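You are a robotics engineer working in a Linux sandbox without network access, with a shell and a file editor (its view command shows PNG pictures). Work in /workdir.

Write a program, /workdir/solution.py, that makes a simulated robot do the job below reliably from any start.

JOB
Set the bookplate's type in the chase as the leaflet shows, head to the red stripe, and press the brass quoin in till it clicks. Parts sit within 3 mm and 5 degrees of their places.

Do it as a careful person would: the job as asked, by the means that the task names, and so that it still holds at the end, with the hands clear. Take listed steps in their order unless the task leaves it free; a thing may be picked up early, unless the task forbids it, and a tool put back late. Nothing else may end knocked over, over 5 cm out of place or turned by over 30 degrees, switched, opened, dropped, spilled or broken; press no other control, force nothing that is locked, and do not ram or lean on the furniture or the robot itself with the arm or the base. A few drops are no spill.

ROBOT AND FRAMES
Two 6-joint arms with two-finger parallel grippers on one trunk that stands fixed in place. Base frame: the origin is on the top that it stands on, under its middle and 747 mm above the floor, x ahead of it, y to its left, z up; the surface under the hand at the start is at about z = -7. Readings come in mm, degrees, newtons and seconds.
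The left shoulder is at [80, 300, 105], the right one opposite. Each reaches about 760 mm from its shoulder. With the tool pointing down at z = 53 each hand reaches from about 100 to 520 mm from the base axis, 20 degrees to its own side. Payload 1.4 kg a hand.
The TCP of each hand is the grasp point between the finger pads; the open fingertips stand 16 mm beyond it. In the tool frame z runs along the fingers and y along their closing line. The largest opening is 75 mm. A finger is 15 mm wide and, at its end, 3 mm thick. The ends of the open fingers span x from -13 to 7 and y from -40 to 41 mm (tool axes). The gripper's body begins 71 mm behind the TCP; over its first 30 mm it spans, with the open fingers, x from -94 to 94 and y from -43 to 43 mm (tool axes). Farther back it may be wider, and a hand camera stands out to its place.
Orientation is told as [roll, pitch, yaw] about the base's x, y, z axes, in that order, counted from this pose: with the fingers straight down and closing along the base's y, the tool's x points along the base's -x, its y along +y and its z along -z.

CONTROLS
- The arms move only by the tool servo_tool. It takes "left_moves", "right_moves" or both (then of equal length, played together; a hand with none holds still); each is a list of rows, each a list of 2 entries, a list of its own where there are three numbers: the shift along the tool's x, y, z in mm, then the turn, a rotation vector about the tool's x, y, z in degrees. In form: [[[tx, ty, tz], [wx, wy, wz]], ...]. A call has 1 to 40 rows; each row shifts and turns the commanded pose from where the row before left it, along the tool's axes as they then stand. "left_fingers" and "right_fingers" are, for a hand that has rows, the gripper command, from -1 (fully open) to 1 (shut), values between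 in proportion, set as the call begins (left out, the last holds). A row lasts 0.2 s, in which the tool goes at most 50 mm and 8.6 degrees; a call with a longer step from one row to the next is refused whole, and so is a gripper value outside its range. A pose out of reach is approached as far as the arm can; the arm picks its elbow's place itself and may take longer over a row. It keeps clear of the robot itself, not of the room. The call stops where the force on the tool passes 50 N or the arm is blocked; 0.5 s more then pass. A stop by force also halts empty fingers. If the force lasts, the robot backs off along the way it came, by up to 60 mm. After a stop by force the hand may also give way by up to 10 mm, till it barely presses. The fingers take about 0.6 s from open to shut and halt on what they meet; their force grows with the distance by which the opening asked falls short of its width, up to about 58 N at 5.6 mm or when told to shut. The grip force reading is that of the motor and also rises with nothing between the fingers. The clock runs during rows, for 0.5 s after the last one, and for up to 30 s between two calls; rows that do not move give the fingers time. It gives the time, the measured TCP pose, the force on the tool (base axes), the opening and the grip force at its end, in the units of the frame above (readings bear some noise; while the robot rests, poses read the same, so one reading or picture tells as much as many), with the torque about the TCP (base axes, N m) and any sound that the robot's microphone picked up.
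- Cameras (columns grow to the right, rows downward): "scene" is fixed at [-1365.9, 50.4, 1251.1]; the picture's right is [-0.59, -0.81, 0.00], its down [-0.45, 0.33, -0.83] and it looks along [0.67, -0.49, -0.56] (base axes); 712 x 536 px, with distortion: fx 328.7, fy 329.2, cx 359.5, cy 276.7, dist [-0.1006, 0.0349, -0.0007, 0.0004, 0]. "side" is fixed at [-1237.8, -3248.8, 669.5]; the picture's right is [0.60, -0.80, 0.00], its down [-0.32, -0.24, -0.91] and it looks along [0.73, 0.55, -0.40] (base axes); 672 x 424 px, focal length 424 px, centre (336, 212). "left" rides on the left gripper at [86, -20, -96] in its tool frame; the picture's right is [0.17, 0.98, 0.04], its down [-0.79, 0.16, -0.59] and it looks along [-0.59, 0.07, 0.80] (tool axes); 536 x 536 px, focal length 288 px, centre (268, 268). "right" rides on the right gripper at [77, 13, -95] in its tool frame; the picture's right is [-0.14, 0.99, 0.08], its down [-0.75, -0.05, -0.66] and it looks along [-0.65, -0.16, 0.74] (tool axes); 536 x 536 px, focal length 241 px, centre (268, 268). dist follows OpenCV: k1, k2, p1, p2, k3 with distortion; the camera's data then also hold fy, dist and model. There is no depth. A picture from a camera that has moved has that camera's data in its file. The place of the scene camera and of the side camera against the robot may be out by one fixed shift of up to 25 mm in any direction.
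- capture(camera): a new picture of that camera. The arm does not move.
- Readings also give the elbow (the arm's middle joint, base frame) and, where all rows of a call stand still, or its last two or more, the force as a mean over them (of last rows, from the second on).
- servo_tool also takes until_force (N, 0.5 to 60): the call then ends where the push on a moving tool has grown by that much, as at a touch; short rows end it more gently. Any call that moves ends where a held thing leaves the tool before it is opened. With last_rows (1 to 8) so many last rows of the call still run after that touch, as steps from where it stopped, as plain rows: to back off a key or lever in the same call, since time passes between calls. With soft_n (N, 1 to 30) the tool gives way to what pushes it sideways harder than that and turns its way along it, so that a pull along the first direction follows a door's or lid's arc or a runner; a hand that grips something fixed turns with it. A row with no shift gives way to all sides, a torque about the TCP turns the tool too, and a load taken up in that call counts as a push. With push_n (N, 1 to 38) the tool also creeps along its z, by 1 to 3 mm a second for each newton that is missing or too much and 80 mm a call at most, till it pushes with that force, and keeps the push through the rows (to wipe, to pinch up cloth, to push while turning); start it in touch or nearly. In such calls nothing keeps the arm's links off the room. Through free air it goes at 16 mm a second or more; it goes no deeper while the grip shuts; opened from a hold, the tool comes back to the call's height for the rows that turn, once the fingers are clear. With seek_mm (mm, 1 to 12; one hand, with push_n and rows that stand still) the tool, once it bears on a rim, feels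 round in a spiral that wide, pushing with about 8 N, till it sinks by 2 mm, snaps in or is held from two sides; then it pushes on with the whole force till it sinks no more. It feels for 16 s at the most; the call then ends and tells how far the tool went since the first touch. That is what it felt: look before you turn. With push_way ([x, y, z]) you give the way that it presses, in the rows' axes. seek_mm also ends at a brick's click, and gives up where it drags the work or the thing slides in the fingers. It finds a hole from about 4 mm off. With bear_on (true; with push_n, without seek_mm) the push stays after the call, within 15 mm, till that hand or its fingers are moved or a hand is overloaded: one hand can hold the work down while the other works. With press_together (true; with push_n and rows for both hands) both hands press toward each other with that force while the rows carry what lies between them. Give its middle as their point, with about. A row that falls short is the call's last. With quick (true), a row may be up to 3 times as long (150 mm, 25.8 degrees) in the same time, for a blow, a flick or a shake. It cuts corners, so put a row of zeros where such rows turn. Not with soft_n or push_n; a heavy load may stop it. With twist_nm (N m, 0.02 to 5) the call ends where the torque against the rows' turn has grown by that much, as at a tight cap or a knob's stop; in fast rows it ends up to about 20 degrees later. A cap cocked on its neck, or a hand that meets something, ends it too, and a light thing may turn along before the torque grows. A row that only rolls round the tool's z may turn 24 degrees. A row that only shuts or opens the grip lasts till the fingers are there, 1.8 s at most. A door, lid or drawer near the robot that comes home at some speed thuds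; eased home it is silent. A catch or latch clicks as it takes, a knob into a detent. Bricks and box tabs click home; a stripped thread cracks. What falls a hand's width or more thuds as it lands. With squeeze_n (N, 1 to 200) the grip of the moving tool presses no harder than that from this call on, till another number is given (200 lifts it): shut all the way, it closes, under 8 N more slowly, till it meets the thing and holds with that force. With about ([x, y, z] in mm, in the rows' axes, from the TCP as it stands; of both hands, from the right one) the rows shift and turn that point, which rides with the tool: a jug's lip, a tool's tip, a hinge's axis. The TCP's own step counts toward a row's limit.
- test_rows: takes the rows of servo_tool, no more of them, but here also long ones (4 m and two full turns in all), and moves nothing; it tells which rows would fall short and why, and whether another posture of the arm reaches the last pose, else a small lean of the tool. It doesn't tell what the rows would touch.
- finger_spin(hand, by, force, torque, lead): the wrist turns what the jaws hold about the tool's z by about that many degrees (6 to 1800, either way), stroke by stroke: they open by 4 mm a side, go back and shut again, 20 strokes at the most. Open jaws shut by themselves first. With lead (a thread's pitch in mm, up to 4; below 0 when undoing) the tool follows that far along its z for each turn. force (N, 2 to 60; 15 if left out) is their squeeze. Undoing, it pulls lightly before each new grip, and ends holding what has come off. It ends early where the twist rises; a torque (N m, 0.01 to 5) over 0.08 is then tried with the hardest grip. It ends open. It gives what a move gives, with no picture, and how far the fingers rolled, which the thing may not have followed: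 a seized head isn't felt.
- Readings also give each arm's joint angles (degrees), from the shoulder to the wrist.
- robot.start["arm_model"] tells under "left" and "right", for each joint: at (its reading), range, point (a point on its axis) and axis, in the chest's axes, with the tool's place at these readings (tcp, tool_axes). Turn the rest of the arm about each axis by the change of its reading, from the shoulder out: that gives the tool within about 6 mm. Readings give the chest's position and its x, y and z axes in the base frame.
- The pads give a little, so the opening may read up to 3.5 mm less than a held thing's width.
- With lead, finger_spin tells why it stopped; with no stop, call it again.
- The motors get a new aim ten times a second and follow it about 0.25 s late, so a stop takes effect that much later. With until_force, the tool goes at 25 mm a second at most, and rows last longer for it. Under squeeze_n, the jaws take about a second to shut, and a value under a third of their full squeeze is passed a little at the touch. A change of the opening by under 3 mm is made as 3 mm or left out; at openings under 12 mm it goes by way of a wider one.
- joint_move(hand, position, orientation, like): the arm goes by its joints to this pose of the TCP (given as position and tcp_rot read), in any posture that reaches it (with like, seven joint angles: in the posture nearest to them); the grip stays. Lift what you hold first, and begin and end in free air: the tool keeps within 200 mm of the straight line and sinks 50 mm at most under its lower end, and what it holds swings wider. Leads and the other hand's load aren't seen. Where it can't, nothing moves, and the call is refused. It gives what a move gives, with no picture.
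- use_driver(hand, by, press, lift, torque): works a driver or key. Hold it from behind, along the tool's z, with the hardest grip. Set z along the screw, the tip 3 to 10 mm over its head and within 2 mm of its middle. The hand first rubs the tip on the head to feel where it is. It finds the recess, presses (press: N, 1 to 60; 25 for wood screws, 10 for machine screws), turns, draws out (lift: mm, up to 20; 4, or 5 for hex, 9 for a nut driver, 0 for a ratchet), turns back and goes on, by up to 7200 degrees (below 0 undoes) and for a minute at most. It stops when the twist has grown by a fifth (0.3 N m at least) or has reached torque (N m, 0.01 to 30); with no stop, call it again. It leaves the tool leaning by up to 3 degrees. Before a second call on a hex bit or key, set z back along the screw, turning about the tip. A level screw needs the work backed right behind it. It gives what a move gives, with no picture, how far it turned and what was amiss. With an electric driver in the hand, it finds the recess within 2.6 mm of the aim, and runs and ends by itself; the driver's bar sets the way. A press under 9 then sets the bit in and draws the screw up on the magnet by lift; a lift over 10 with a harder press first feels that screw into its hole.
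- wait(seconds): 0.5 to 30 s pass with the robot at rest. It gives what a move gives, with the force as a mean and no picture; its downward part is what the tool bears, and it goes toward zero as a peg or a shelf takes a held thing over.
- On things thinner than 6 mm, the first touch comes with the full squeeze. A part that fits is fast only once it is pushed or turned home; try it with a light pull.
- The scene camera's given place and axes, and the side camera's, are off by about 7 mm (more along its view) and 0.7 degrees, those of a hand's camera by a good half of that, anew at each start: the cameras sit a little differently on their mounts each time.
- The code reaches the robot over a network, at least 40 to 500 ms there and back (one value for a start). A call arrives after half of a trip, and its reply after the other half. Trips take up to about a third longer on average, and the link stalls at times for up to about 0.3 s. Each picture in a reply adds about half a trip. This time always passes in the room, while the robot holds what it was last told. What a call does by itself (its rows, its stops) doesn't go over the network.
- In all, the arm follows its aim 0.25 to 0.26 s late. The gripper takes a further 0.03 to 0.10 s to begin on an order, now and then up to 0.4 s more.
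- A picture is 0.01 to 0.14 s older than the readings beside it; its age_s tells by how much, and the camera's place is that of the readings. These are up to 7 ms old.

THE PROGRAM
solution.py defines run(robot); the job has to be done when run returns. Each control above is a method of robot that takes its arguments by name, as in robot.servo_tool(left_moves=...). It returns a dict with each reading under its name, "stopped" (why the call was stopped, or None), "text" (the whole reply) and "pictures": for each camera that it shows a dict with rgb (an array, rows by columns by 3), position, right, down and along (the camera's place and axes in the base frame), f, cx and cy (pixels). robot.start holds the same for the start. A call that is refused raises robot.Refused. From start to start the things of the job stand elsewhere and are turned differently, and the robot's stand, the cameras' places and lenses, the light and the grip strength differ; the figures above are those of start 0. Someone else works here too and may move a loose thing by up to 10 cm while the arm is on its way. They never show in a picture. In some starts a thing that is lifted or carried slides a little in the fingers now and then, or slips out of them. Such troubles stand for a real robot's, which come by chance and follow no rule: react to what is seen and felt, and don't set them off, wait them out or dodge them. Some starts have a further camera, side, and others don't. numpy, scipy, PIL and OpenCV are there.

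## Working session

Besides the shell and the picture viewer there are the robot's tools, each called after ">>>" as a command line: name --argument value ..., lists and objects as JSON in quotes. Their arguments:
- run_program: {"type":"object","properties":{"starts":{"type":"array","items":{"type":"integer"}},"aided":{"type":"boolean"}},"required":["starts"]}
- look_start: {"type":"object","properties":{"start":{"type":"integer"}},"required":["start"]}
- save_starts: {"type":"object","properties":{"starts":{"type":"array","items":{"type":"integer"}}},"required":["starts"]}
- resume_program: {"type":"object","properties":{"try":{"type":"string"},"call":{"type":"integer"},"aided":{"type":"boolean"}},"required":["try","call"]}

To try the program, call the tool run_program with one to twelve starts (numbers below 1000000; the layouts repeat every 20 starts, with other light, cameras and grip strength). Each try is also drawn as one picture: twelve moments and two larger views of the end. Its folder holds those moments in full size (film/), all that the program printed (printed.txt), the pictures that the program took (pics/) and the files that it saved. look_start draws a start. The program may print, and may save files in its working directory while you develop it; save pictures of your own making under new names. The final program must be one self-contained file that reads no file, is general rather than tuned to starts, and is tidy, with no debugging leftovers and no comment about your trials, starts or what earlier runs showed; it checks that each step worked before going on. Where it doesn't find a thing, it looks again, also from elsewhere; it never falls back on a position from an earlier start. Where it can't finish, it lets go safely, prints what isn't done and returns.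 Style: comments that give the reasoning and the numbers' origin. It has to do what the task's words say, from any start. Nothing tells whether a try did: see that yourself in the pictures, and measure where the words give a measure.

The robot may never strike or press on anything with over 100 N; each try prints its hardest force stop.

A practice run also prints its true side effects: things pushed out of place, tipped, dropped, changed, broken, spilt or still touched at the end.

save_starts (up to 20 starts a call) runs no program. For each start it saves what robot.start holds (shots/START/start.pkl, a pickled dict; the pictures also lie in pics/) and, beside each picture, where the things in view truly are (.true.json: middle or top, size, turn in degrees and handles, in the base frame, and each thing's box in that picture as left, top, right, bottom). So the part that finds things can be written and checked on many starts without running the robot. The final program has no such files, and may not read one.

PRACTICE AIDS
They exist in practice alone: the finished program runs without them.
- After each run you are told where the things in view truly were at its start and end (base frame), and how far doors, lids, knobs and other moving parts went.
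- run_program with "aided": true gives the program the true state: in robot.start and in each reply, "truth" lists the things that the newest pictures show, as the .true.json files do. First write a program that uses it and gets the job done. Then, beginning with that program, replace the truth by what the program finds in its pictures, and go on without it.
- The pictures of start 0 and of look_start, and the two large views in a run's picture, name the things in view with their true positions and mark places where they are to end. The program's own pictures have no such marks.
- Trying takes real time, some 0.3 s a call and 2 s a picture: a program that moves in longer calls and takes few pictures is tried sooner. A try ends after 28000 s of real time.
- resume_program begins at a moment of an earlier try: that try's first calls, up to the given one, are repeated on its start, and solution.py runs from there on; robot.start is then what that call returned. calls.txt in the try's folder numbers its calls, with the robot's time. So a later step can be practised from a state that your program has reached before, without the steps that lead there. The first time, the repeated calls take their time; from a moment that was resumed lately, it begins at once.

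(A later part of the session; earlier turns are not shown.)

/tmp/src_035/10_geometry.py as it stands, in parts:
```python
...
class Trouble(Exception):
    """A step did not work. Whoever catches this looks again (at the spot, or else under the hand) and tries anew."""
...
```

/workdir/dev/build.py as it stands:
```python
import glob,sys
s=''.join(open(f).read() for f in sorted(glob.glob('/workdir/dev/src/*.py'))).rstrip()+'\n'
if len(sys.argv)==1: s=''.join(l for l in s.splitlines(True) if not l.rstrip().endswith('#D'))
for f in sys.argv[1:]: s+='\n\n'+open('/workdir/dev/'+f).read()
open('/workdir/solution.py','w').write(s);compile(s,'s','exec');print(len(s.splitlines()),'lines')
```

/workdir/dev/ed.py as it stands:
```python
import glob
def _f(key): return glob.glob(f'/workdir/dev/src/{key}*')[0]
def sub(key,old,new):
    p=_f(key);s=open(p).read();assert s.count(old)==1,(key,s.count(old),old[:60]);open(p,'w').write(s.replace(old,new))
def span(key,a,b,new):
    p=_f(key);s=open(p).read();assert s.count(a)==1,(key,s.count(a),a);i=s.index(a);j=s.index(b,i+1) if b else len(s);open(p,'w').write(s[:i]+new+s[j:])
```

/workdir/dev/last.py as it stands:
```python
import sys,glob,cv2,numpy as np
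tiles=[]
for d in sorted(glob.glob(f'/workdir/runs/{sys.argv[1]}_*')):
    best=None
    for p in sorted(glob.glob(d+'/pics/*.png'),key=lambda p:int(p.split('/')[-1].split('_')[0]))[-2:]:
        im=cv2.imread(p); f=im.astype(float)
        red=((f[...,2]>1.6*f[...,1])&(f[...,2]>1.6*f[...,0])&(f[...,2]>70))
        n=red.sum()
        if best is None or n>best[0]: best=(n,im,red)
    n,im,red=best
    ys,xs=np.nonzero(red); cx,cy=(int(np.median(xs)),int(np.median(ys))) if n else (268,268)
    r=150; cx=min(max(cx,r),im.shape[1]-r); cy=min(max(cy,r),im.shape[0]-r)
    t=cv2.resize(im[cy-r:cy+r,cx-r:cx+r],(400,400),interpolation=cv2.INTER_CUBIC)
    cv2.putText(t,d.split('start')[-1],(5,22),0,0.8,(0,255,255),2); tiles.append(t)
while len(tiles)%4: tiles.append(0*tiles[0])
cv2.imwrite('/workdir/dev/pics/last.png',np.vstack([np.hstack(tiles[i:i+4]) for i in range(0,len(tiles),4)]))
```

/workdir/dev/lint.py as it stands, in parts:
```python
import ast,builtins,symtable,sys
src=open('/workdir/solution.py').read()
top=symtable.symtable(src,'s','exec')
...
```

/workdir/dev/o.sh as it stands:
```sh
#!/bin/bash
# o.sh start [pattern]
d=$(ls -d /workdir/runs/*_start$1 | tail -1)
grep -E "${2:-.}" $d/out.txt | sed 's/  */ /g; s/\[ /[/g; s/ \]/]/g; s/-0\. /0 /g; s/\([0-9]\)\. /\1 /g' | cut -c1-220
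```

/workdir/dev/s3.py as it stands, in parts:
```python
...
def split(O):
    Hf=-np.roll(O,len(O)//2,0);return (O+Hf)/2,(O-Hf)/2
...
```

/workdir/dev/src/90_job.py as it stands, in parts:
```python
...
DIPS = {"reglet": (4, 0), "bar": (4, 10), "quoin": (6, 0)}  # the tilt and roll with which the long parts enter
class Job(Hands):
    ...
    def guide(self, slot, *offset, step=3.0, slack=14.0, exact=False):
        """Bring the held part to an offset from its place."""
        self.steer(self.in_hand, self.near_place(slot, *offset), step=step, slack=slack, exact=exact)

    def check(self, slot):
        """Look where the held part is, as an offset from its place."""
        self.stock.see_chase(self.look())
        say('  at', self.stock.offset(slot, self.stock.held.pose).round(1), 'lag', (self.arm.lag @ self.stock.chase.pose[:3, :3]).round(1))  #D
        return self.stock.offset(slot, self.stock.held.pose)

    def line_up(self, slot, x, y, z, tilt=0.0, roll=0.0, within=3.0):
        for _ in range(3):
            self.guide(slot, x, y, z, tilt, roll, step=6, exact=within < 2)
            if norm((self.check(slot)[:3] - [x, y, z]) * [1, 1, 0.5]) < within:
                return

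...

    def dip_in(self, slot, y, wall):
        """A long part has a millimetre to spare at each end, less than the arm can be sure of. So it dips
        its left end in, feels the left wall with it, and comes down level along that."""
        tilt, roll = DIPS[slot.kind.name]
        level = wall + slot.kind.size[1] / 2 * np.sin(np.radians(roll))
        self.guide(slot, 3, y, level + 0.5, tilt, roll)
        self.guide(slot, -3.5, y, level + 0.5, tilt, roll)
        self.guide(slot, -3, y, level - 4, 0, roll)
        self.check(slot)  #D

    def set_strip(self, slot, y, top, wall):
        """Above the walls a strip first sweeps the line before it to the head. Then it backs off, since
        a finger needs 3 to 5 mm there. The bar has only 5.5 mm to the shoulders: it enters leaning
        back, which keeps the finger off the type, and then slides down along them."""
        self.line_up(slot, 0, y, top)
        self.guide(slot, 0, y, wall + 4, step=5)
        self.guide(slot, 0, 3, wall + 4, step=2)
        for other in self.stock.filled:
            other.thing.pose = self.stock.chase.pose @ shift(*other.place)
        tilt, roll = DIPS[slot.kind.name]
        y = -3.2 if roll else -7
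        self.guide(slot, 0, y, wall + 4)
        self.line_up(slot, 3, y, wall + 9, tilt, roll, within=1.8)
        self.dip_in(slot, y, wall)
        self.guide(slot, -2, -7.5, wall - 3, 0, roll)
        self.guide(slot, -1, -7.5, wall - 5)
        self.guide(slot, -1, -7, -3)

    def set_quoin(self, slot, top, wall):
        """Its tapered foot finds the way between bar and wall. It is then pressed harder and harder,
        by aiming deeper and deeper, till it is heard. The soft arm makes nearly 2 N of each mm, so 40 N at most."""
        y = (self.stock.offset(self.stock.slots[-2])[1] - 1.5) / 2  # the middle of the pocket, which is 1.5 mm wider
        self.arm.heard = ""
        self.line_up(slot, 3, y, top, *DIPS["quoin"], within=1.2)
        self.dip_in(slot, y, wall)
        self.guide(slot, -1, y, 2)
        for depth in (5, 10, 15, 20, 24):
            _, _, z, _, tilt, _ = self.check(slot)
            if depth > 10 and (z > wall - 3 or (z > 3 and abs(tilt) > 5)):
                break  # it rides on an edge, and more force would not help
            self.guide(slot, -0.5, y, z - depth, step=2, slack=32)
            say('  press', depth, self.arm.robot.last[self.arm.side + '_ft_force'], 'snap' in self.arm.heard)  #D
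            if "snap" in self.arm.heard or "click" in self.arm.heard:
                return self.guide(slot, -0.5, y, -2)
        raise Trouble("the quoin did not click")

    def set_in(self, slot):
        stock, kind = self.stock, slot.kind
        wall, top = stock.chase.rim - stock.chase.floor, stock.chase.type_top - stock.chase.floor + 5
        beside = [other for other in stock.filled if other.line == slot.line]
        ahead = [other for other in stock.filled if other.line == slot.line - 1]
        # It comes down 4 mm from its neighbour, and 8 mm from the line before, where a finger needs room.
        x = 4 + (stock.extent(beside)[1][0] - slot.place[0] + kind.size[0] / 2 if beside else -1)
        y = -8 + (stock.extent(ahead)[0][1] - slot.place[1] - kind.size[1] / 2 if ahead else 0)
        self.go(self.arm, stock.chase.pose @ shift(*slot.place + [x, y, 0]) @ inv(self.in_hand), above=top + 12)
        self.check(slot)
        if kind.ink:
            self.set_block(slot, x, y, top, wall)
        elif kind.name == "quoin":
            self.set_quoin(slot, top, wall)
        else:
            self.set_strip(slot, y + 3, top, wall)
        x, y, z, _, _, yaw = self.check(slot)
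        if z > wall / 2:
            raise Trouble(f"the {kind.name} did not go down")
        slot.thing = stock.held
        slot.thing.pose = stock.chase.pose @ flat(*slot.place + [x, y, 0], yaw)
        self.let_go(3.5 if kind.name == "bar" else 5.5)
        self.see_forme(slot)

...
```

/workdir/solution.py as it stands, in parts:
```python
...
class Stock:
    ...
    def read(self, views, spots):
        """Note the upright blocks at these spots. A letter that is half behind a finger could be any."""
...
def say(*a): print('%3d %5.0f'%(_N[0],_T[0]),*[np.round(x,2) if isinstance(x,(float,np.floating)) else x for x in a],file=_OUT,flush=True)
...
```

```bash
cd /workdir/dev && cat > /tmp/st2.py <<'E'
import glob,re,numpy as np,collections
np.set_printoptions(precision=1,suppress=True,linewidth=200)
F=collections.defaultdict(list);R=collections.defaultdict(list)
for f in sorted(glob.glob('/workdir/runs/0[23]*/out.txt')):
    n=f.split('/')[3]
    if int(n[:3])<24: continue
    cur=None;A=[]
    def flush():
        if cur and A: R[cur].append((n,np.array(A)))
    for l in open(f):
        w=l.split()
        if len(w)>3 and w[2]=='took': flush();cur=w[3];A=[]
        elif len(w)>3 and w[2]=='at':
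            v=[float(x) for x in re.findall(r'-?\d+\.?\d*',l)]
            if len(v)==11: A.append(v[2:])
        elif len(w)>3 and w[2]=='forme':
            for i in range(3,len(w),5): F[w[i]].append((float(w[i+1]),n,w[0]))
    flush()
for k in ('reglet','bar','quoin','S','L','star'):
    s=sorted(F[k]);print(k,len(s),s[:7],s[-4:])
print('final z')
for k in R:
    s=sorted((A[-1][2],A[-1][4],n) for n,A in R[k]);print(k,len(s),[(float(a),float(b),c) for a,b,c in s[-3:]], 'tilt',sorted(float(abs(b)) for a,b,c in s)[-3:])
S=[]
for n,A in R['quoin']:
    i=[j for j,a in enumerate(A) if a[4]<-3 and a[2]>16]
    if not i or i[-1]+2>=len(A): print(n,'odd',A[-1]);continue
    i=i[-1];S.append(np.r_[A[i,:3],A[i+1,:5],A[-1,:5]])
    if A[i+1][2]>9.3 or abs(A[i+1][0])>2.2: print(n,S[-1])
S=np.array(S);print(np.median(S,0));print(S.std(0));print(S.min(0));print(S.max(0))
E
python3 /tmp/st2.py | sed "s/  */ /g; s/\[ /[/g; s/ \]/]/g; s/'//g; s/_start/:/g" | cut -c1-330
```

```text
reglet 295 [(-4.4, 029:145, 199), (-4.1, 029:145, 210), (-3.9, 029:142, 278), (-3.9, 029:142, 348), (-1.8, 024:124, 219), (-1.6, 035:4009, 168), (-1.5, 028:130, 197)] [(2.1, 029:148, 194), (2.4, 037:6018, 466), (2.5, 032:3008, 201), (2.5, 032:3008, 218)]
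bar 318 [(-8.0, 037:6014, 416), (-8.0, 037:6014, 492), (-7.8, 037:6014, 427), (-5.5, 037:6014, 497), (-1.6, 029:145, 514), (-1.5, 036:5017, 426), (-1.1, 029:161, 588)] [(0.9, 029:143, 531), (1.3, 036:5015, 479), (1.3, 037:5015, 464), (2.0, 028:135, 396)]
quoin 150 [(-1.0, 035:4018, 498), (-0.8, 029:147, 500), (-0.8, 037:6009, 431), (-0.7, 024:102, 474), (-0.7, 029:143, 531), (-0.7, 035:4010, 516), (-0.6, 029:155, 466)] [(0.6, 035:4009, 435), (0.7, 029:148, 531), (0.7, 036:5006, 605), (0.8, 032:3008, 521)]
S 742 [(-1.8, 036:5000, 517), (-1.7, 029:145, 514), (-1.5, 036:5022, 323), (-1.4, 035:4013, 305), (-1.4, 035:4013, 351), (-1.3, 024:102, 372), (-1.3, 028:131, 435)] [(0.5, 037:6018, 372), (0.6, 024:124, 417), (0.6, 037:6018, 227), (0.7, 028:138, 249)]
L 321 [(-1.6, 037:6016, 422), (-1.0, 032:217, 478), (-1.0, 035:4011, 495), (-1.0, 037:6018, 341), (-0.9, 028:135, 349), (-0.9, 028:137, 407), (-0.9, 029:146, 371)] [(0.8, 029:144, 434), (0.8, 036:5007, 465), (0.9, 024:124, 417), (0.9, 037:6012, 374)]
star 1033 [(-2.7, 032:217, 77), (-1.6, 036:5011, 209), (-1.6, 037:6010, 175), (-1.5, 029:143, 164), (-1.5, 029:143, 185), (-1.5, 029:143, 234), (-1.5, 035:4008, 172)] [(0.9, 036:5015, 537), (1.0, 036:5015, 241), (1.1, 029:155, 193), (1.3, 029:155, 182)]
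final z
star 152 [(0.8, -0.1, 037:6012), (0.9, -0.6, 037:6014), (1.0, -1.3, 037:6016)] tilt [1.5, 1.5, 1.5]
X 76 [(0.6, -0.8, 024:102), (0.7, -1.3, 036:5004), (0.9, -0.3, 037:6012)] tilt [1.3, 1.4, 1.4]
E 77 [(0.9, -1.0, 024:127), (1.0, -0.8, 035:4003), (1.1, -0.3, 029:142)] tilt [1.5, 1.5, 1.8]
reglet 77 [(2.0, -0.7, 037:5015), (2.9, -0.6, 036:5015), (14.8, -1.2, 024:126)] tilt [1.1, 1.2, 1.6]
S 76 [(1.1, -0.8, 036:5003), (1.1, -0.7, 028:135), (2.0, -1.2, 029:144)] tilt [1.2, 1.2, 1.6]
I 152 [(0.4, -0.6, 024:123), (0.5, -1.8, 035:4018), (30.7, -0.3, 032:217)] tilt [1.8, 1.8, 2.0]
R 76 [(0.7, -1.2, 032:3000), (0.8, -0.9, 024:125), (1.1, -1.1, 024:126)] tilt [1.4, 1.7, 1.7]
B 75 [(0.7, -0.9, 035:4014), (0.7, -0.4, 035:4003), (1.7, -1.5, 028:132)] tilt [1.5, 1.6, 1.7]
L 75 [(0.6, -1.0, 036:5007), (0.9, -1.2, 028:132), (1.0, -1.4, 028:136)] tilt [1.5, 1.6, 1.6]
bar 75 [(1.5, 0.4, 036:5016), (2.0, 0.2, 028:141), (5.2, 6.4, 037:6014)] tilt [0.9, 1.2, 6.4]
quoin 76 [(4.4, -0.9, 035:4019), (5.1, -0.5, 037:6013), (5.9, 8.2, 029:161)] tilt [1.3, 1.5, 8.2]
029:161 [3.2 -0.6 27.1 -3.8 -1.4 8.3 -0.2 -0.3 -3.9 -1.5 5.9 -0.1 8.2]
036:5015 [3.3 -0.7 29.5 -0.9 -0.3 9.6 -0.4 -1. 0.1 -1.6 -0. -0.5 -0.5]
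036:5017 [3.1 -0.7 30. -0.1 -0.5 9.7 0. -0.7 1. -1.5 -0.3 -0.4 -0.6]
[2.9 -0.9 27.8 -0.9 -0.9 6.9 -0.2 -0.7 0.1 -1.2 -0.3 -0.1 -0.5]
[0.5 0.5 1.3 0.7 0.4 1.2 0.3 0.4 0.9 0.4 1.2 0.5 1.1]
[1.9 -2.1 25.4 -3.8 -2. 4. -0.8 -1.2 -3.9 -2.4 -0.9 -1. -1.5]
[4.9 0.4 31. 1.4 -0.1 9.7 0.5 2. 3.3 0.6 5.9 1.7 8.2]
```

```bash
cd /workdir/dev && ./o.sh 6013 | tail -12 | cut -c1-150; ./o.sh 4019 | tail -9 | cut -c1-150; grep -n -A22 'took quoin' ../runs/029_start161/out.txt | head -50 | sed 's/  */ /g' | cut -c1-130
```

```text
467 835 see quoin True [-0.2 0.1 0 0 0 -0.4] 0.52
472 842 took quoin 0.54 [-0.2 -0.4 0 -0.5 -0.8 -0.1] -0.33
475 851 at [6 -8.7 39.9 -0.5 -0.1 -0.4] lag [-1.5 0.3 1.]
479 855 at [1.2 -1.8 29.9 -0.2 -5.7 0.3] lag [0.3 0 1.8]
483 859 at [2.8 -0.7 28.6 -0.1 -5.7 -0.1] lag [0 0.4 2.2]
487 865 slip [1.7 0.9 1.3 -0.6 2.7 0.3] 0.47 0.74 4.51 7.9
487 865 at [1.4 -0.1 6.3 -0.7 2 -0.1] lag [-2 0.4 3.5]
489 867 at [3.1 0.5 5.3 0.4 -0.2 -0.3] lag [-3.4 -0.9 -1.5]
490 869 press 5 [-0.3, -4.9, 12.6] True
492 871 at [3.3 0.6 5.1 0.8 -0.5 -0.5] lag [-3.8 -0.6 -7.]
495 875 forme bar -0.9 -1.4 -0 (0.8) quoin 0.3 -1.1 0 (0.6)
500 888 forme star -0.8 0.2 0 (0.7) X -0.3 0.2 -0 (0.6) E -0.3 0.0 -0 (0.6) star -0.1 -0.0 -0 (0.7) reglet -0.9 1.0 -0 (0.8) S -1.1 0.0 0 (0.6) I -0.8
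462 778 press 10 [-1.0, -1.3, 21.6] False
463 778 at [0.9 -1.6 5.5 0.6 0.1 0.1] lag [-0.4 2 -8.1]
464 780 press 15 [-0.2, -0.9, 28.5] False
465 780 at [1.1 -1.5 5.2 0.8 0.6 0.1] lag [-3.6 2.5 -10.]
466 782 press 20 [-1.8, 1.8, 45.5] True
468 784 at [2.4 -1.3 4.4 1 -0.9 -0.1] lag [-1.3 -0.1 -9.2]
471 789 cling quoin 0.59 0.67 6.97
473 791 forme bar -0.4 -0.7 0 (0.9) quoin 0.3 -1.6 -0 (0.6)
477 801 forme star -0.2 -0.0 -0 (0.8) X -0.6 -0.5 0 (0.6) E -0.3 -0.5 -0 (0.7) star -0.2 -0.5 -0 (0.8) reglet 0.3 0.6 -0 (0.8) S -1.2 -0.8 0 (0.7) I -
138:460 780 took quoin 0.71 [-0.1 0.7 0.3 0. 0.1 0. ] -1.1
139-461 782 put 0.22 (np.int64(0), np.int64(0))
140-468 798 plan quoin left 3.5 take 0.39 [ 70. 490.] 0 0 16.0
141-470 807 see quoin True [-2.1 0. -1.2 -0. -0.2 -0. ] 0.67
142:476 813 took quoin 0.71 [-1. 0.5 -0.3 -0.2 0.3 0.1] -0.84
143-477 816 put 1.5 (np.int64(3), np.int64(0))
144-484 828 plan quoin left 0.57 take 0.15 goal 0 0 16.0
145-486 832 see quoin True [-0.2 -6.6 -0. 0. -0. 0.4] 0.74
146-486 832 plan quoin left 1.63 take 0.08 [230. 160.] 0 0 16.0
147-488 838 see quoin True [-0.1 -0.4 -0. 0. -0. -0.1] 0.71
148:495 845 took quoin 0.8 [ 0.2 -0.6 -0.3 -0.3 -0.3 0.1] -0.84
149-496 847 put 0.06 (np.int64(0), np.int64(0))
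150-503 861 plan quoin left 0.49 take 0.06 goal 0 0 16.0
151-505 866 see quoin True [-1.5 1.5 -0. -0. -0. 0.2] 0.64
152:512 873 took quoin 0.7 [ 1.1 -0. -0.3 0.3 -0.6 -0.2] -0.55
153-515 878 at [ 3. -7.9 34.1 0.6 0.5 0.3] lag [-0.2 -0.4 0.4]
154-518 881 slip [ 2.4 -0.1 -6.6 0.1 -1.8 0.3] 0.38 0.61 4.81 6.5
155-518 881 at [ 5.3 0.4 20.4 0.1 -7.6 0.4] lag [1. 0.2 0.2]
156-520 883 at [ 2.8 -2.4 27.4 -0. -6. -0.3] lag [ 0.3 -0.1 -0.8]
157-522 884 at [ 3.2 -0.6 27.1 0.1 -6. 0.1] lag [-0.2 0.4 -0.3]
158-526 890 at [-3.8 -1.4 8.3 -0.2 -0.3 -0.4] lag [ 0.6 0.6 -0.6]
159-528 892 at [-1.6 -1.3 5.7 -0.3 -0.2 -0.1] lag [ 0.8 0.5 -3.2]
160-529 893 press 5 [-0.4, -0.8, 8.6] False
161-530 893 at [-0.5 -1.3 4.2 -0.2 -0.3 0. ] lag [ 0.3 0.4 -3.6]
162-531 895 press 10 [-0.4, -2.7, 16.0] False
163-532 895 slip [-5.7 0. 3. -0.1 10. -0.1] 0.49 0.68 4.15 6.5
164-532 895 at [-4. -1.2 4.1 -0.3 9.1 -0. ] lag [-1.8 0.4 -6.7]
165-533 899 press 15 [-2.6, 3.9, 26.8] False
166-534 899 slip [-5.7 -0.3 3.6 -0.1 9.5 -0.3] 0.52 0.72 4.99 6.5
167-534 899 at [-3.9 -1.5 5.9 -0.1 8.2 -0.3] lag [ 0.2 1.4 -8.8]
168-535 902 short 24.03 0.31 [-77.84 1.03 128.19 25.09 -4.79 -11.91] [-78.09 -0.78 124.21 30.62 -4.57 -11.71] ['head pan, tilt: [1
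169-535 902 Trouble Trouble('the left arm fell short: stopped in row 12 (left hand): the force on the tool passed its limit at 54 
170-536 904 put -1.12 (np.int64(0), np.int64(156))
171-538 908 slip [-5.3 -0. 0.9 -0.4 10.4 0.3] 0.53 0.72 5.8 6.7
172-550 935 gone []
173-550 935 forme star -0.8 -0.3 0 (0.8) X -0.7 -0.3 -0 (0.7) E -0.5 -0.3 0 (0.7) star -0.6 -0.2 -0 (0.8) reglet -0.5 0.4 -1 (0.8)
174-550 935 stock 0.93 quoin:0.67 missing [] lumps 8
--
177:559 951 took quoin 0.74 [-0.6 -0.4 -0.3 0.1 0.5 0.4] -0.55
178-562 957 at [ 3.4 -8.9 36.5 0.3 0.2 0.4] lag [-0.2 -0.1 -0.9]
179-564 959 at [ 2. 1. 26.2 0.1 -5.7 0.2] lag [-0.1 0.6 0.5]
180-568 962 at [ 3.7 -2.3 27.1 0.2 -5.8 -0.2] lag [-0.6 0.3 -0.5]
181-571 964 at [ 2.9 -1.6 26.4 0.2 -5.6 -0. ] lag [-0.3 1.1 0.5]
182-575 970 slip [ 6.2 0. 4.1 -0.2 -19.8 -0.4] 0.61 0.72 6.25 6.5
183-575 970 at [-0.8 -0.9 5.6 0.4 -0.6 0. ] lag [-1.6 -0.3 1.1]
184-577 972 slip [ 6.2 0. 4.2 0.1 -19.9 -0.5] 0.62 0.72 6.23 6.5
185-577 972 at [ 0. -0.7 2.9 0.2 -0.7 0.1] lag [-0.9 -0.2 -0.4]
186-578 974 press 5 [1.3, -6.9, 7.9] False
187-579 974 at [-0.5 -0.8 0.7 0.2 -0.6 0.1] lag [-0.5 -0.2 -2.3]
188-580 976 press 10 [0.1, -6.3, 20.0] False
```

```bash
cd /workdir/dev && cat > /tmp/e.py <<'E'
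from ed import *
span('90','    def dip_in(self','    def set_strip','''    def dip_in(self, slot, y, z, wall, within):
        """A long part has a millimetre to spare at each end, less than the arm can be sure of. So it dips
        its left end in, feels the left wall with it, and comes down level along that. If it is then seen
        beyond that wall or above it, the end has landed on something, and it is dipped anew."""
        tilt, roll = DIPS[slot.kind.name]
        level = wall + slot.kind.size[1] / 2 * np.sin(np.radians(roll))
        for tries_left in (2, 1, 0):
            self.line_up(slot, 3, y, z, tilt, roll, within)
            self.guide(slot, 3, y, level + 0.5, tilt, roll)
            self.guide(slot, -3.5, y, level + 0.5, tilt, roll)
            self.guide(slot, -3, y, level - 4, 0, roll)
            seen = self.check(slot)
            if (seen[0] > -2.8 and seen[2] < level - 1) or not tries_left:
                return
            self.guide(slot, *seen[:2], z, 0, roll)
            tilt += 0.7

''')
sub('90','''        tilt, roll = DIPS[slot.kind.name]
        y = -3.2 if roll else -7
        self.guide(slot, 0, y, wall + 4)
        self.line_up(slot, 3, y, wall + 9, tilt, roll, within=1.8)
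        self.dip_in(slot, y, wall)
''','''        _, roll = DIPS[slot.kind.name]
        y = -2.9 if roll else -7
        self.guide(slot, 0, y, wall + 4)
        self.dip_in(slot, y, wall + 9, wall, within=1.8)
''')
sub('90','''        self.line_up(slot, 3, y, top, *DIPS["quoin"], within=1.2)
        self.dip_in(slot, y, wall)
''','''        self.dip_in(slot, y, top, wall, within=1.2)
''')
sub('90','''        x, y, z, _, _, yaw = self.check(slot)
        if z > wall / 2:
            raise Trouble(f"the {kind.name} did not go down")
''','''        # A strip with one end on the wall has its middle half the wall's height up. The quoin's click has told enough.
        x, y, z, _, _, yaw = self.check(slot)
        if (z > wall / 3 or x < -4.5) and kind.name != "quoin":
            raise Trouble(f"the {kind.name} did not go down")
''')
E
PYTHONPATH=. python3 /tmp/e.py && python3 build.py dbg.py && grep -n "heard" src/90_job.py
```

```text
2532 lines
348:        by aiming deeper and deeper, till it is heard. The soft arm makes nearly 2 N of each mm, so 40 N at most."""
350:        self.arm.heard = ""
358:            say('  press', depth, self.arm.robot.last[self.arm.side + '_ft_force'], 'snap' in self.arm.heard)  #D
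359:            if "snap" in self.arm.heard or "click" in self.arm.heard:
```

```bash
cd /workdir && python3 - <<'E'
s=open('solution.py').read()
old="            self.guide(slot, 3, y, level + 0.5, tilt, roll)\n"
assert s.count(old)==1
s=s.replace(old,"            if tries_left == 2: self.guide(slot, -4, y, z, tilt, roll); say('forced miss')\n            self.guide(slot, -4 if tries_left == 2 else 3, y, level + 0.5, tilt, roll)\n")
open('solution.py','w').write(s)
E
```

```text
(no output)
```

>>> run_program --starts '[6014,6013,5015,161]'

```text
start 6014: the program ran to its end; ended at 843 s after 542 calls; force stops 0; side effects: none; picture: runs/038_start6014/film.png
truly, at the start (base frame, mm): type chase middle [361.0, -59.0, 3.0], turned 179.0 degrees; star block middle [359.0, 353.0, 2.0], turned 41.0 degrees; letter e block middle [309.0, 201.0, 2.0], turned 73.0 degrees; letter x block middle [185.0, -239.0, 2.0], turned 45.0 degrees; star block middle [380.0, 109.0, 2.0], turned 89.0 degrees; letter l block middle [179.0, 259.0, 2.0], turned -168.0 degrees; letter i block middle [165.0, -19.0, 2.0], turned 178.0 degrees; letter b block middle [240.0, 82.0, 2.0], turned 141.0 degrees; letter r block middle [244.0, 139.0, 2.0], turned 83.0 degrees; letter i block middle [99.0, -86.0, 2.0], turned 107.0 degrees; letter s block middle [421.0, 457.0, 2.0], turned -107.0 degrees; wooden reglet middle [402.0, -292.0, 1.0], turned 18.0 degrees; metal furniture bar middle [288.0, -246.0, 1.0], turned 98.0 degrees; spring quoin middle [491.0, -199.0, -1.0], turned -129.0 degrees; letter f block middle [321.0, 306.0, 7.0], turned -118.0 degrees; letter p block middle [391.0, 227.0, 3.0], turned -99.0 degrees
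truly, at the end (base frame, mm): type chase middle [361.0, -59.0, 3.0], turned 179.0 degrees; star block middle [318.0, -97.0, 13.0], turned -1.0 degrees; letter e block middle [348.0, -97.0, 13.0], turned 179.0 degrees; letter x block middle [373.0, -97.0, 13.0], turned 179.0 degrees; star block middle [404.0, -98.0, 13.0], turned -1.0 degrees; letter l block middle [311.0, -55.0, 13.0], turned 179.0 degrees; letter i block middle [396.0, -55.0, 13.0], turned -1.0 degrees; letter b block middle [348.0, -55.0, 13.0], turned 179.0 degrees; letter r block middle [375.0, -55.0, 13.0], turned 179.0 degrees; letter i block middle [329.0, -55.0, 13.0], turned -1.0 degrees; letter s block middle [413.0, -56.0, 13.0], turned 179.0 degrees; wooden reglet middle [361.0, -76.0, 12.0], turned -1.0 degrees; metal furniture bar middle [362.0, -30.0, 12.0], turned 179.0 degrees; spring quoin middle [361.0, -13.0, 19.0], turned 180.0 degrees; linen cloth middle [276.0, -432.0, 12.0], its own corners [[247.0, -421.0, -8.0], [171.0, -495.0, 7.0], [383.0, -486.0, -8.0], [309.0, -371.0, -8.0]], 25% lying open; letter f block middle [321.0, 306.0, 7.0], turned -118.0 degrees

start 6013: the program ran to its end; ended at 1077 s after 600 calls; force stops 0; side effects: none; picture: runs/038_start6013/film.png
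truly, at the start (base frame, mm): type chase middle [359.0, -9.0, 9.0], turned -175.0 degrees; star block middle [412.0, 381.0, 9.0], turned -100.0 degrees; star block middle [381.0, -193.0, 9.0], turned 135.0 degrees; letter i block middle [562.0, -231.0, 9.0], turned 102.0 degrees; wooden reglet middle [444.0, -238.0, 7.0], turned -170.0 degrees; metal furniture bar middle [516.0, -327.0, 7.0], turned 155.0 degrees; spring quoin middle [331.0, -359.0, 5.0], turned -8.0 degrees; letter p block middle [378.0, 193.0, 8.0], turned -47.0 degrees; linen cloth middle [409.0, -515.0, 18.0], its own corners [[379.0, -510.0, -3.0], [321.0, -600.0, 13.0], [526.0, -543.0, -3.0], [427.0, -448.0, -3.0]], 25% lying open; glue bottle middle [554.0, 483.0, 84.0], turned 86.0 degrees; bookplate leaflet middle [601.0, 48.0, 135.0], turned -83.0 degrees; sample book leaflet middle [474.0, 291.0, -220.0], turned -101.0 degrees; wall shelf leaflet middle [561.0, -257.0, -220.0], turned -68.0 degrees
truly, at the end (base frame, mm): type chase middle [359.0, -9.0, 9.0], turned -175.0 degrees; star block middle [316.0, -53.0, 21.0], turned -175.0 degrees; letter e block middle [349.0, -51.0, 21.0], turned -175.0 degrees; letter x block middle [376.0, -48.0, 21.0], turned -175.0 degrees; star block middle [410.0, -45.0, 21.0], turned -175.0 degrees; letter l block middle [305.0, -9.0, 21.0], turned -175.0 degrees; letter i block middle [396.0, -1.0, 21.0], turned 5.0 degrees; letter b block middle [345.0, -5.0, 21.0], turned -175.0 degrees; letter r block middle [374.0, -3.0, 21.0], turned -175.0 degrees; letter i block middle [324.0, -7.0, 21.0], turned 5.0 degrees; letter s block middle [415.0, 1.0, 21.0], turned -175.0 degrees; wooden reglet middle [360.0, -27.0, 19.0], turned -175.0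 degrees; metal furniture bar middle [357.0, 23.0, 19.0], turned 5.0 degrees; spring quoin middle [355.0, 41.0, 27.0], turned 5.0 degrees; linen cloth middle [409.0, -515.0, 18.0], its own corners [[379.0, -510.0, -3.0], [321.0, -600.0, 13.0], [526.0, -543.0, -3.0], [427.0, -448.0, -3.0]], 25% lying open; glue bottle middle [554.0, 483.0, 84.0], turned 86.0 degrees
Looking again, because the star is not where it was.
Looking again, because the right arm stopped in row 4 (right hand): the held thing left the tool; the commanded pose is now the measured one.

start 5015: the program ran to its end; ended at 1128 s after 571 calls; force stops 0; side effects: none; picture: runs/038_start5015/film.png
truly, at the start (base frame, mm): type chase middle [306.0, -68.0, 12.0], turned -75.0 degrees; star block middle [393.0, -298.0, 12.0], turned 0.0 degrees; letter i block middle [490.0, -427.0, 12.0], turned -46.0 degrees; metal furniture bar middle [380.0, -247.0, 11.0], turned -164.0 degrees; spring quoin middle [545.0, -288.0, 8.0], turned -45.0 degrees; letter p block middle [330.0, 138.0, 11.0], turned -123.0 degrees; bookplate leaflet middle [530.0, 62.0, 143.0], turned -79.0 degrees; glue bottle middle [170.0, -417.0, 87.0], turned 17.0 degrees; linen cloth middle [395.0, -539.0, 21.0], its own corners [[365.0, -537.0, 0.0], [316.0, -633.0, 16.0], [514.0, -555.0, 0.0], [406.0, -470.0, 0.0]], 25% lying open; sample book leaflet middle [400.0, 246.0, -212.0], turned -75.0 degrees; wall shelf leaflet middle [525.0, -238.0, -212.0], turned -75.0 degrees
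truly, at the end (base frame, mm): type chase middle [306.0, -68.0, 12.0], turned -75.0 degrees; star block middle [334.0, -12.0, 24.0], turned 105.0 degrees; letter l block middle [316.0, -123.0, 24.0], turned -75.0 degrees; letter i block middle [292.0, -33.0, 24.0], turned -75.0 degrees; letter r block middle [298.0, -55.0, 24.0], turned -75.0 degrees; letter s block middle [287.0, -15.0, 24.0], turned -75.0 degrees; wooden reglet middle [324.0, -64.0, 22.0], turned 105.0 degrees; metal furniture bar middle [275.0, -76.0, 22.0], turned -75.0 degrees; glue bottle middle [170.0, -417.0, 87.0], turned 17.0 degrees; letter f block middle [260.0, 203.0, 10.0], turned -86.0 degrees; letter p block middle [330.0, 138.0, 11.0], turned -123.0 degrees; linen cloth middle [395.0, -539.0, 21.0], its own corners [[365.0, -537.0, 0.0], [316.0, -633.0, 16.0], [514.0, -555.0, 0.0], [406.0, -470.0, 0.0]], 25% lying open; bookplate leaflet middle [530.0, 62.0, 143.0], turned -79.0 degrees

start 161: the program ran to its end; ended at 1165 s after 664 calls; force stops 0; side effects: none; picture: runs/038_start161/film.png
truly, at the start (base frame, mm): type chase middle [168.0, -9.0, 2.0], turned -88.0 degrees; star block middle [444.0, -257.0, 1.0], turned -143.0 degrees; letter e block middle [304.0, 237.0, 1.0], turned -42.0 degrees; letter x block middle [234.0, 421.0, 1.0], turned -132.0 degrees; star block middle [23.0, 455.0, 1.0], turned -97.0 degrees; letter l block middle [355.0, 524.0, 1.0], turned 161.0 degrees; letter i block middle [158.0, 169.0, 1.0], turned -150.0 degrees; letter b block middle [340.0, 376.0, 1.0], turned -21.0 degrees; letter r block middle [369.0, 104.0, 1.0], turned -114.0 degrees; letter i block middle [143.0, 244.0, 1.0], turned -27.0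 degrees; letter s block middle [395.0, -222.0, 1.0], turned -27.0 degrees; wooden reglet middle [309.0, 101.0, 0.0], turned 95.0 degrees; metal furniture bar middle [270.0, -197.0, 0.0], turned -83.0 degrees; spring quoin middle [381.0, -138.0, -2.0], turned 153.0 degrees; letter p block middle [382.0, 273.0, 7.0], turned -109.0 degrees; marble bookend middle [477.0, -435.0, 58.0], turned -49.0 degrees
truly, at the end (base frame, mm): type chase middle [168.0, -9.0, 2.0], turned -88.0 degrees; star block middle [203.0, 34.0, 12.0], turned -88.0 degrees; letter e block middle [204.0, -20.0, 12.0], turned -88.0 degrees; letter x block middle [204.0, 4.0, 12.0], turned -88.0 degrees; star block middle [205.0, -49.0, 12.0], turned -88.0 degrees; letter l block middle [165.0, -57.0, 12.0], turned -88.0 degrees; letter i block middle [163.0, 24.0, 12.0], turned 92.0 degrees; letter b block middle [164.0, -21.0, 12.0], turned -88.0 degrees; letter r block middle [163.0, 4.0, 12.0], turned -88.0 degrees; letter i block middle [165.0, -40.0, 12.0], turned -88.0 degrees; letter s block middle [162.0, 40.0, 12.0], turned -88.0 degrees; wooden reglet middle [184.0, -8.0, 10.0], turned -88.0 degrees; metal furniture bar middle [139.0, -9.0, 10.0], turned 92.0 degrees; spring quoin middle [123.0, -10.0, 17.0], turned 92.0 degrees; linen cloth middle [259.0, -368.0, 11.0], its own corners [[230.0, -359.0, -9.0], [159.0, -439.0, 7.0], [370.0, -414.0, -9.0], [287.0, -305.0, -9.0]], 25% lying open; letter f block middle [249.0, 296.0, 0.0], turned -112.0 degrees
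Looking again, because the reglet did not go down.
Looking again, because the left arm stopped in row 4 (left hand): the held thing left the tool; the commanded pose is now the measured one.
Looking again, because the work makes no headway.
```

```bash
cd /workdir/dev && for s in 6014 6013 5015 161; do echo == $s; ./o.sh $s | grep -A7 'forced miss' | grep -E 'forced| at |Troub|slip' | sed 's/ lag.*//' | cut -c1-80 | tr '\n' ';' | sed 's/forced miss/\n/g'; echo; done; python3 last.py 038
```

```text
== 6014
184 300 
;188 304 slip [-1.5 0.2 -2.5 -0.3 1.1 -0.3] 0.8 0.9 2.1 7.6;188 304 at [-5.6 -6.6 8.7 0.3 0.5 0.1];193 310 slip [-1.9 0.4 -3.7 -0.3 0.7 -0.4] 0.75 0.87 2.87 7.6;193 310 at [0.8 -6.9 16.3 -0.4 -3.8 -0.4];197 312 at [2.7 -7.6 20.1 -0.1 -3.8 -0.1];201 317 at [-2.9 -6.9 6.3 -0.2 -0.2 0.3];204 321 at [1.9 -6.9 21.3 0.2 -5.1 -0.2];435 669 
;439 673 at [-5.3 -2.1 11.3 10 0.6 0.1];443 677 at [3.8 -2.8 21 9.7 -4.3 0.3];447 682 at [-0.4 -3 8 10 -0.8 0.1];451 687 at [0.1 -4.7 0.4 0.6 -0.4 -0.1];513 799 
;517 804 at [-6.6 -1.4 10.9 0.1 0.4 0.3];521 808 at [2.8 -0.8 28.1 0 -6.3 -0.2];525 814 at [-1.4 -0.3 6.6 0.2 -0.8 0.3];527 815 at [-0.8 -0.7 2.7 0.4 -1.1 0.1];529 817 at [-1.1 -0.9 0.8 0.1 -0.2 0.2];
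== 6013
183 352 
;187 357 at [-8.2 -8.9 10.6 0.4 1.3 -0.1];192 362 at [2.5 -5.3 21.1 -0.4 -4.4 -0.1];196 368 at [-1.1 -7.3 5.9 0.6 -0.5 0.];200 373 at [0 -7.8 -0.9 -0.3 -0.1 -0.1];482 879 
;486 883 at [-7.9 -0.8 11.7 10 1.5 0.1];489 887 at [2.9 -2.9 21.9 9.8 -4.4 0.5];493 893 at [-0.8 -4.3 8.3 9.6 -0.3 -0.4];497 900 at [-1.3 -5.7 -2 1.3 0 -0.2];569 1027 
;573 1033 at [-4.3 -1 12.8 0.2 0.6 -0.1];578 1039 at [2.6 -2 29 -0.3 -6.5 0.1];582 1043 at [2.9 -0.8 29.4 -0.3 -6.6 -0.];586 1049 at [-1.1 -1.5 7.7 -0.1 -1.1 -0.4];588 1052 at [-0.7 -1.2 2.4 -0.1 -0.4 -0.];591 1055 at [-0.5 -1.1 1.2 -0.4 -0.2 -0.1];
== 5015
173 362 
;177 367 at [0.2 -8.6 7.9 -0.5 -0.9 -0.3];181 373 at [1.6 -8.3 3.3 0.3 -0.9 -0.2];464 937 
;468 942 at [-9 -0.1 12 10.6 1.1 -0.5];474 951 at [3 -3.6 20.6 9.4 -4.7 0.4];478 957 at [-0.3 -4.2 8.3 10 -0.5 -0.7];482 965 at [-1.2 -5.8 -0.5 0.5 -0.4 -0.3];536 1067 
;540 1073 at [-4.6 -0.5 12.4 -0.1 0.2 -0.];547 1083 at [1.1 -1.3 27.7 0.5 -6.2 0.5];552 1089 at [3.7 -0.4 30.1 0.3 -6.1 0.1];556 1096 at [-1.1 -0.4 7.7 -0.7 -0.7 -0.1];558 1099 at [-0.6 -1.1 1.8 -0.8 -0.8 0.1];560 1102 at [-0.7 -1 0.7 -0.1 0 -0.];
== 161
205 348 
;209 352 at [-2.2 -7 8.7 0.1 0.1 0.];213 357 at [-1.8 -6.7 5.3 0.2 1.2 0.2];213 357 Trouble Trouble('the reglet did not go down') ['advance', 'set_in'];216 365 slip [-1.5 0.1 -0.9 0.3 4.3 0.2] 0.74 0.87 2.91 7.2;247 419 
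;251 423 at [-4 -7.6 9.1 -0.1 0.4 -0.2];256 428 at [1.2 -7.9 19.3 0.1 -4.3 0.];262 433 at [4.1 -6.9 19.8 0.1 -4.5 -0.4];266 438 at [-0.1 -7.6 7.1 -0.2 -1 -0.1];270 442 at [-0.5 -7.9 -0.2 0.3 -0.2 -0.];544 992 
;548 996 at [-3.5 -2.7 10.1 10.2 0.2 -0.2];552 1000 at [2.3 -4.1 19.3 9.6 -4.6 0.5];556 1005 at [0 -3.8 7.8 10.2 -1.1 0.1];560 1011 at [-0.5 -5.2 -0.2 0.7 -0.5 -0.3];633 1122 
;637 1127 at [-3.6 -0.5 11.4 0 -0.4 -0.2];642 1133 at [3 -0.1 24.9 0.4 -6.1 0.1];645 1135 at [3.4 -1.3 26.7 0.5 -6.2 -0.1];649 1141 at [-0.5 -0.9 6.3 -0.3 -0.8 0.];651 1143 at [-0.1 -0.9 1.6 -0.3 -1 -0.];653 1144 at [-0.3 -0.9 1.2 0.1 -0.2 -0.];
```

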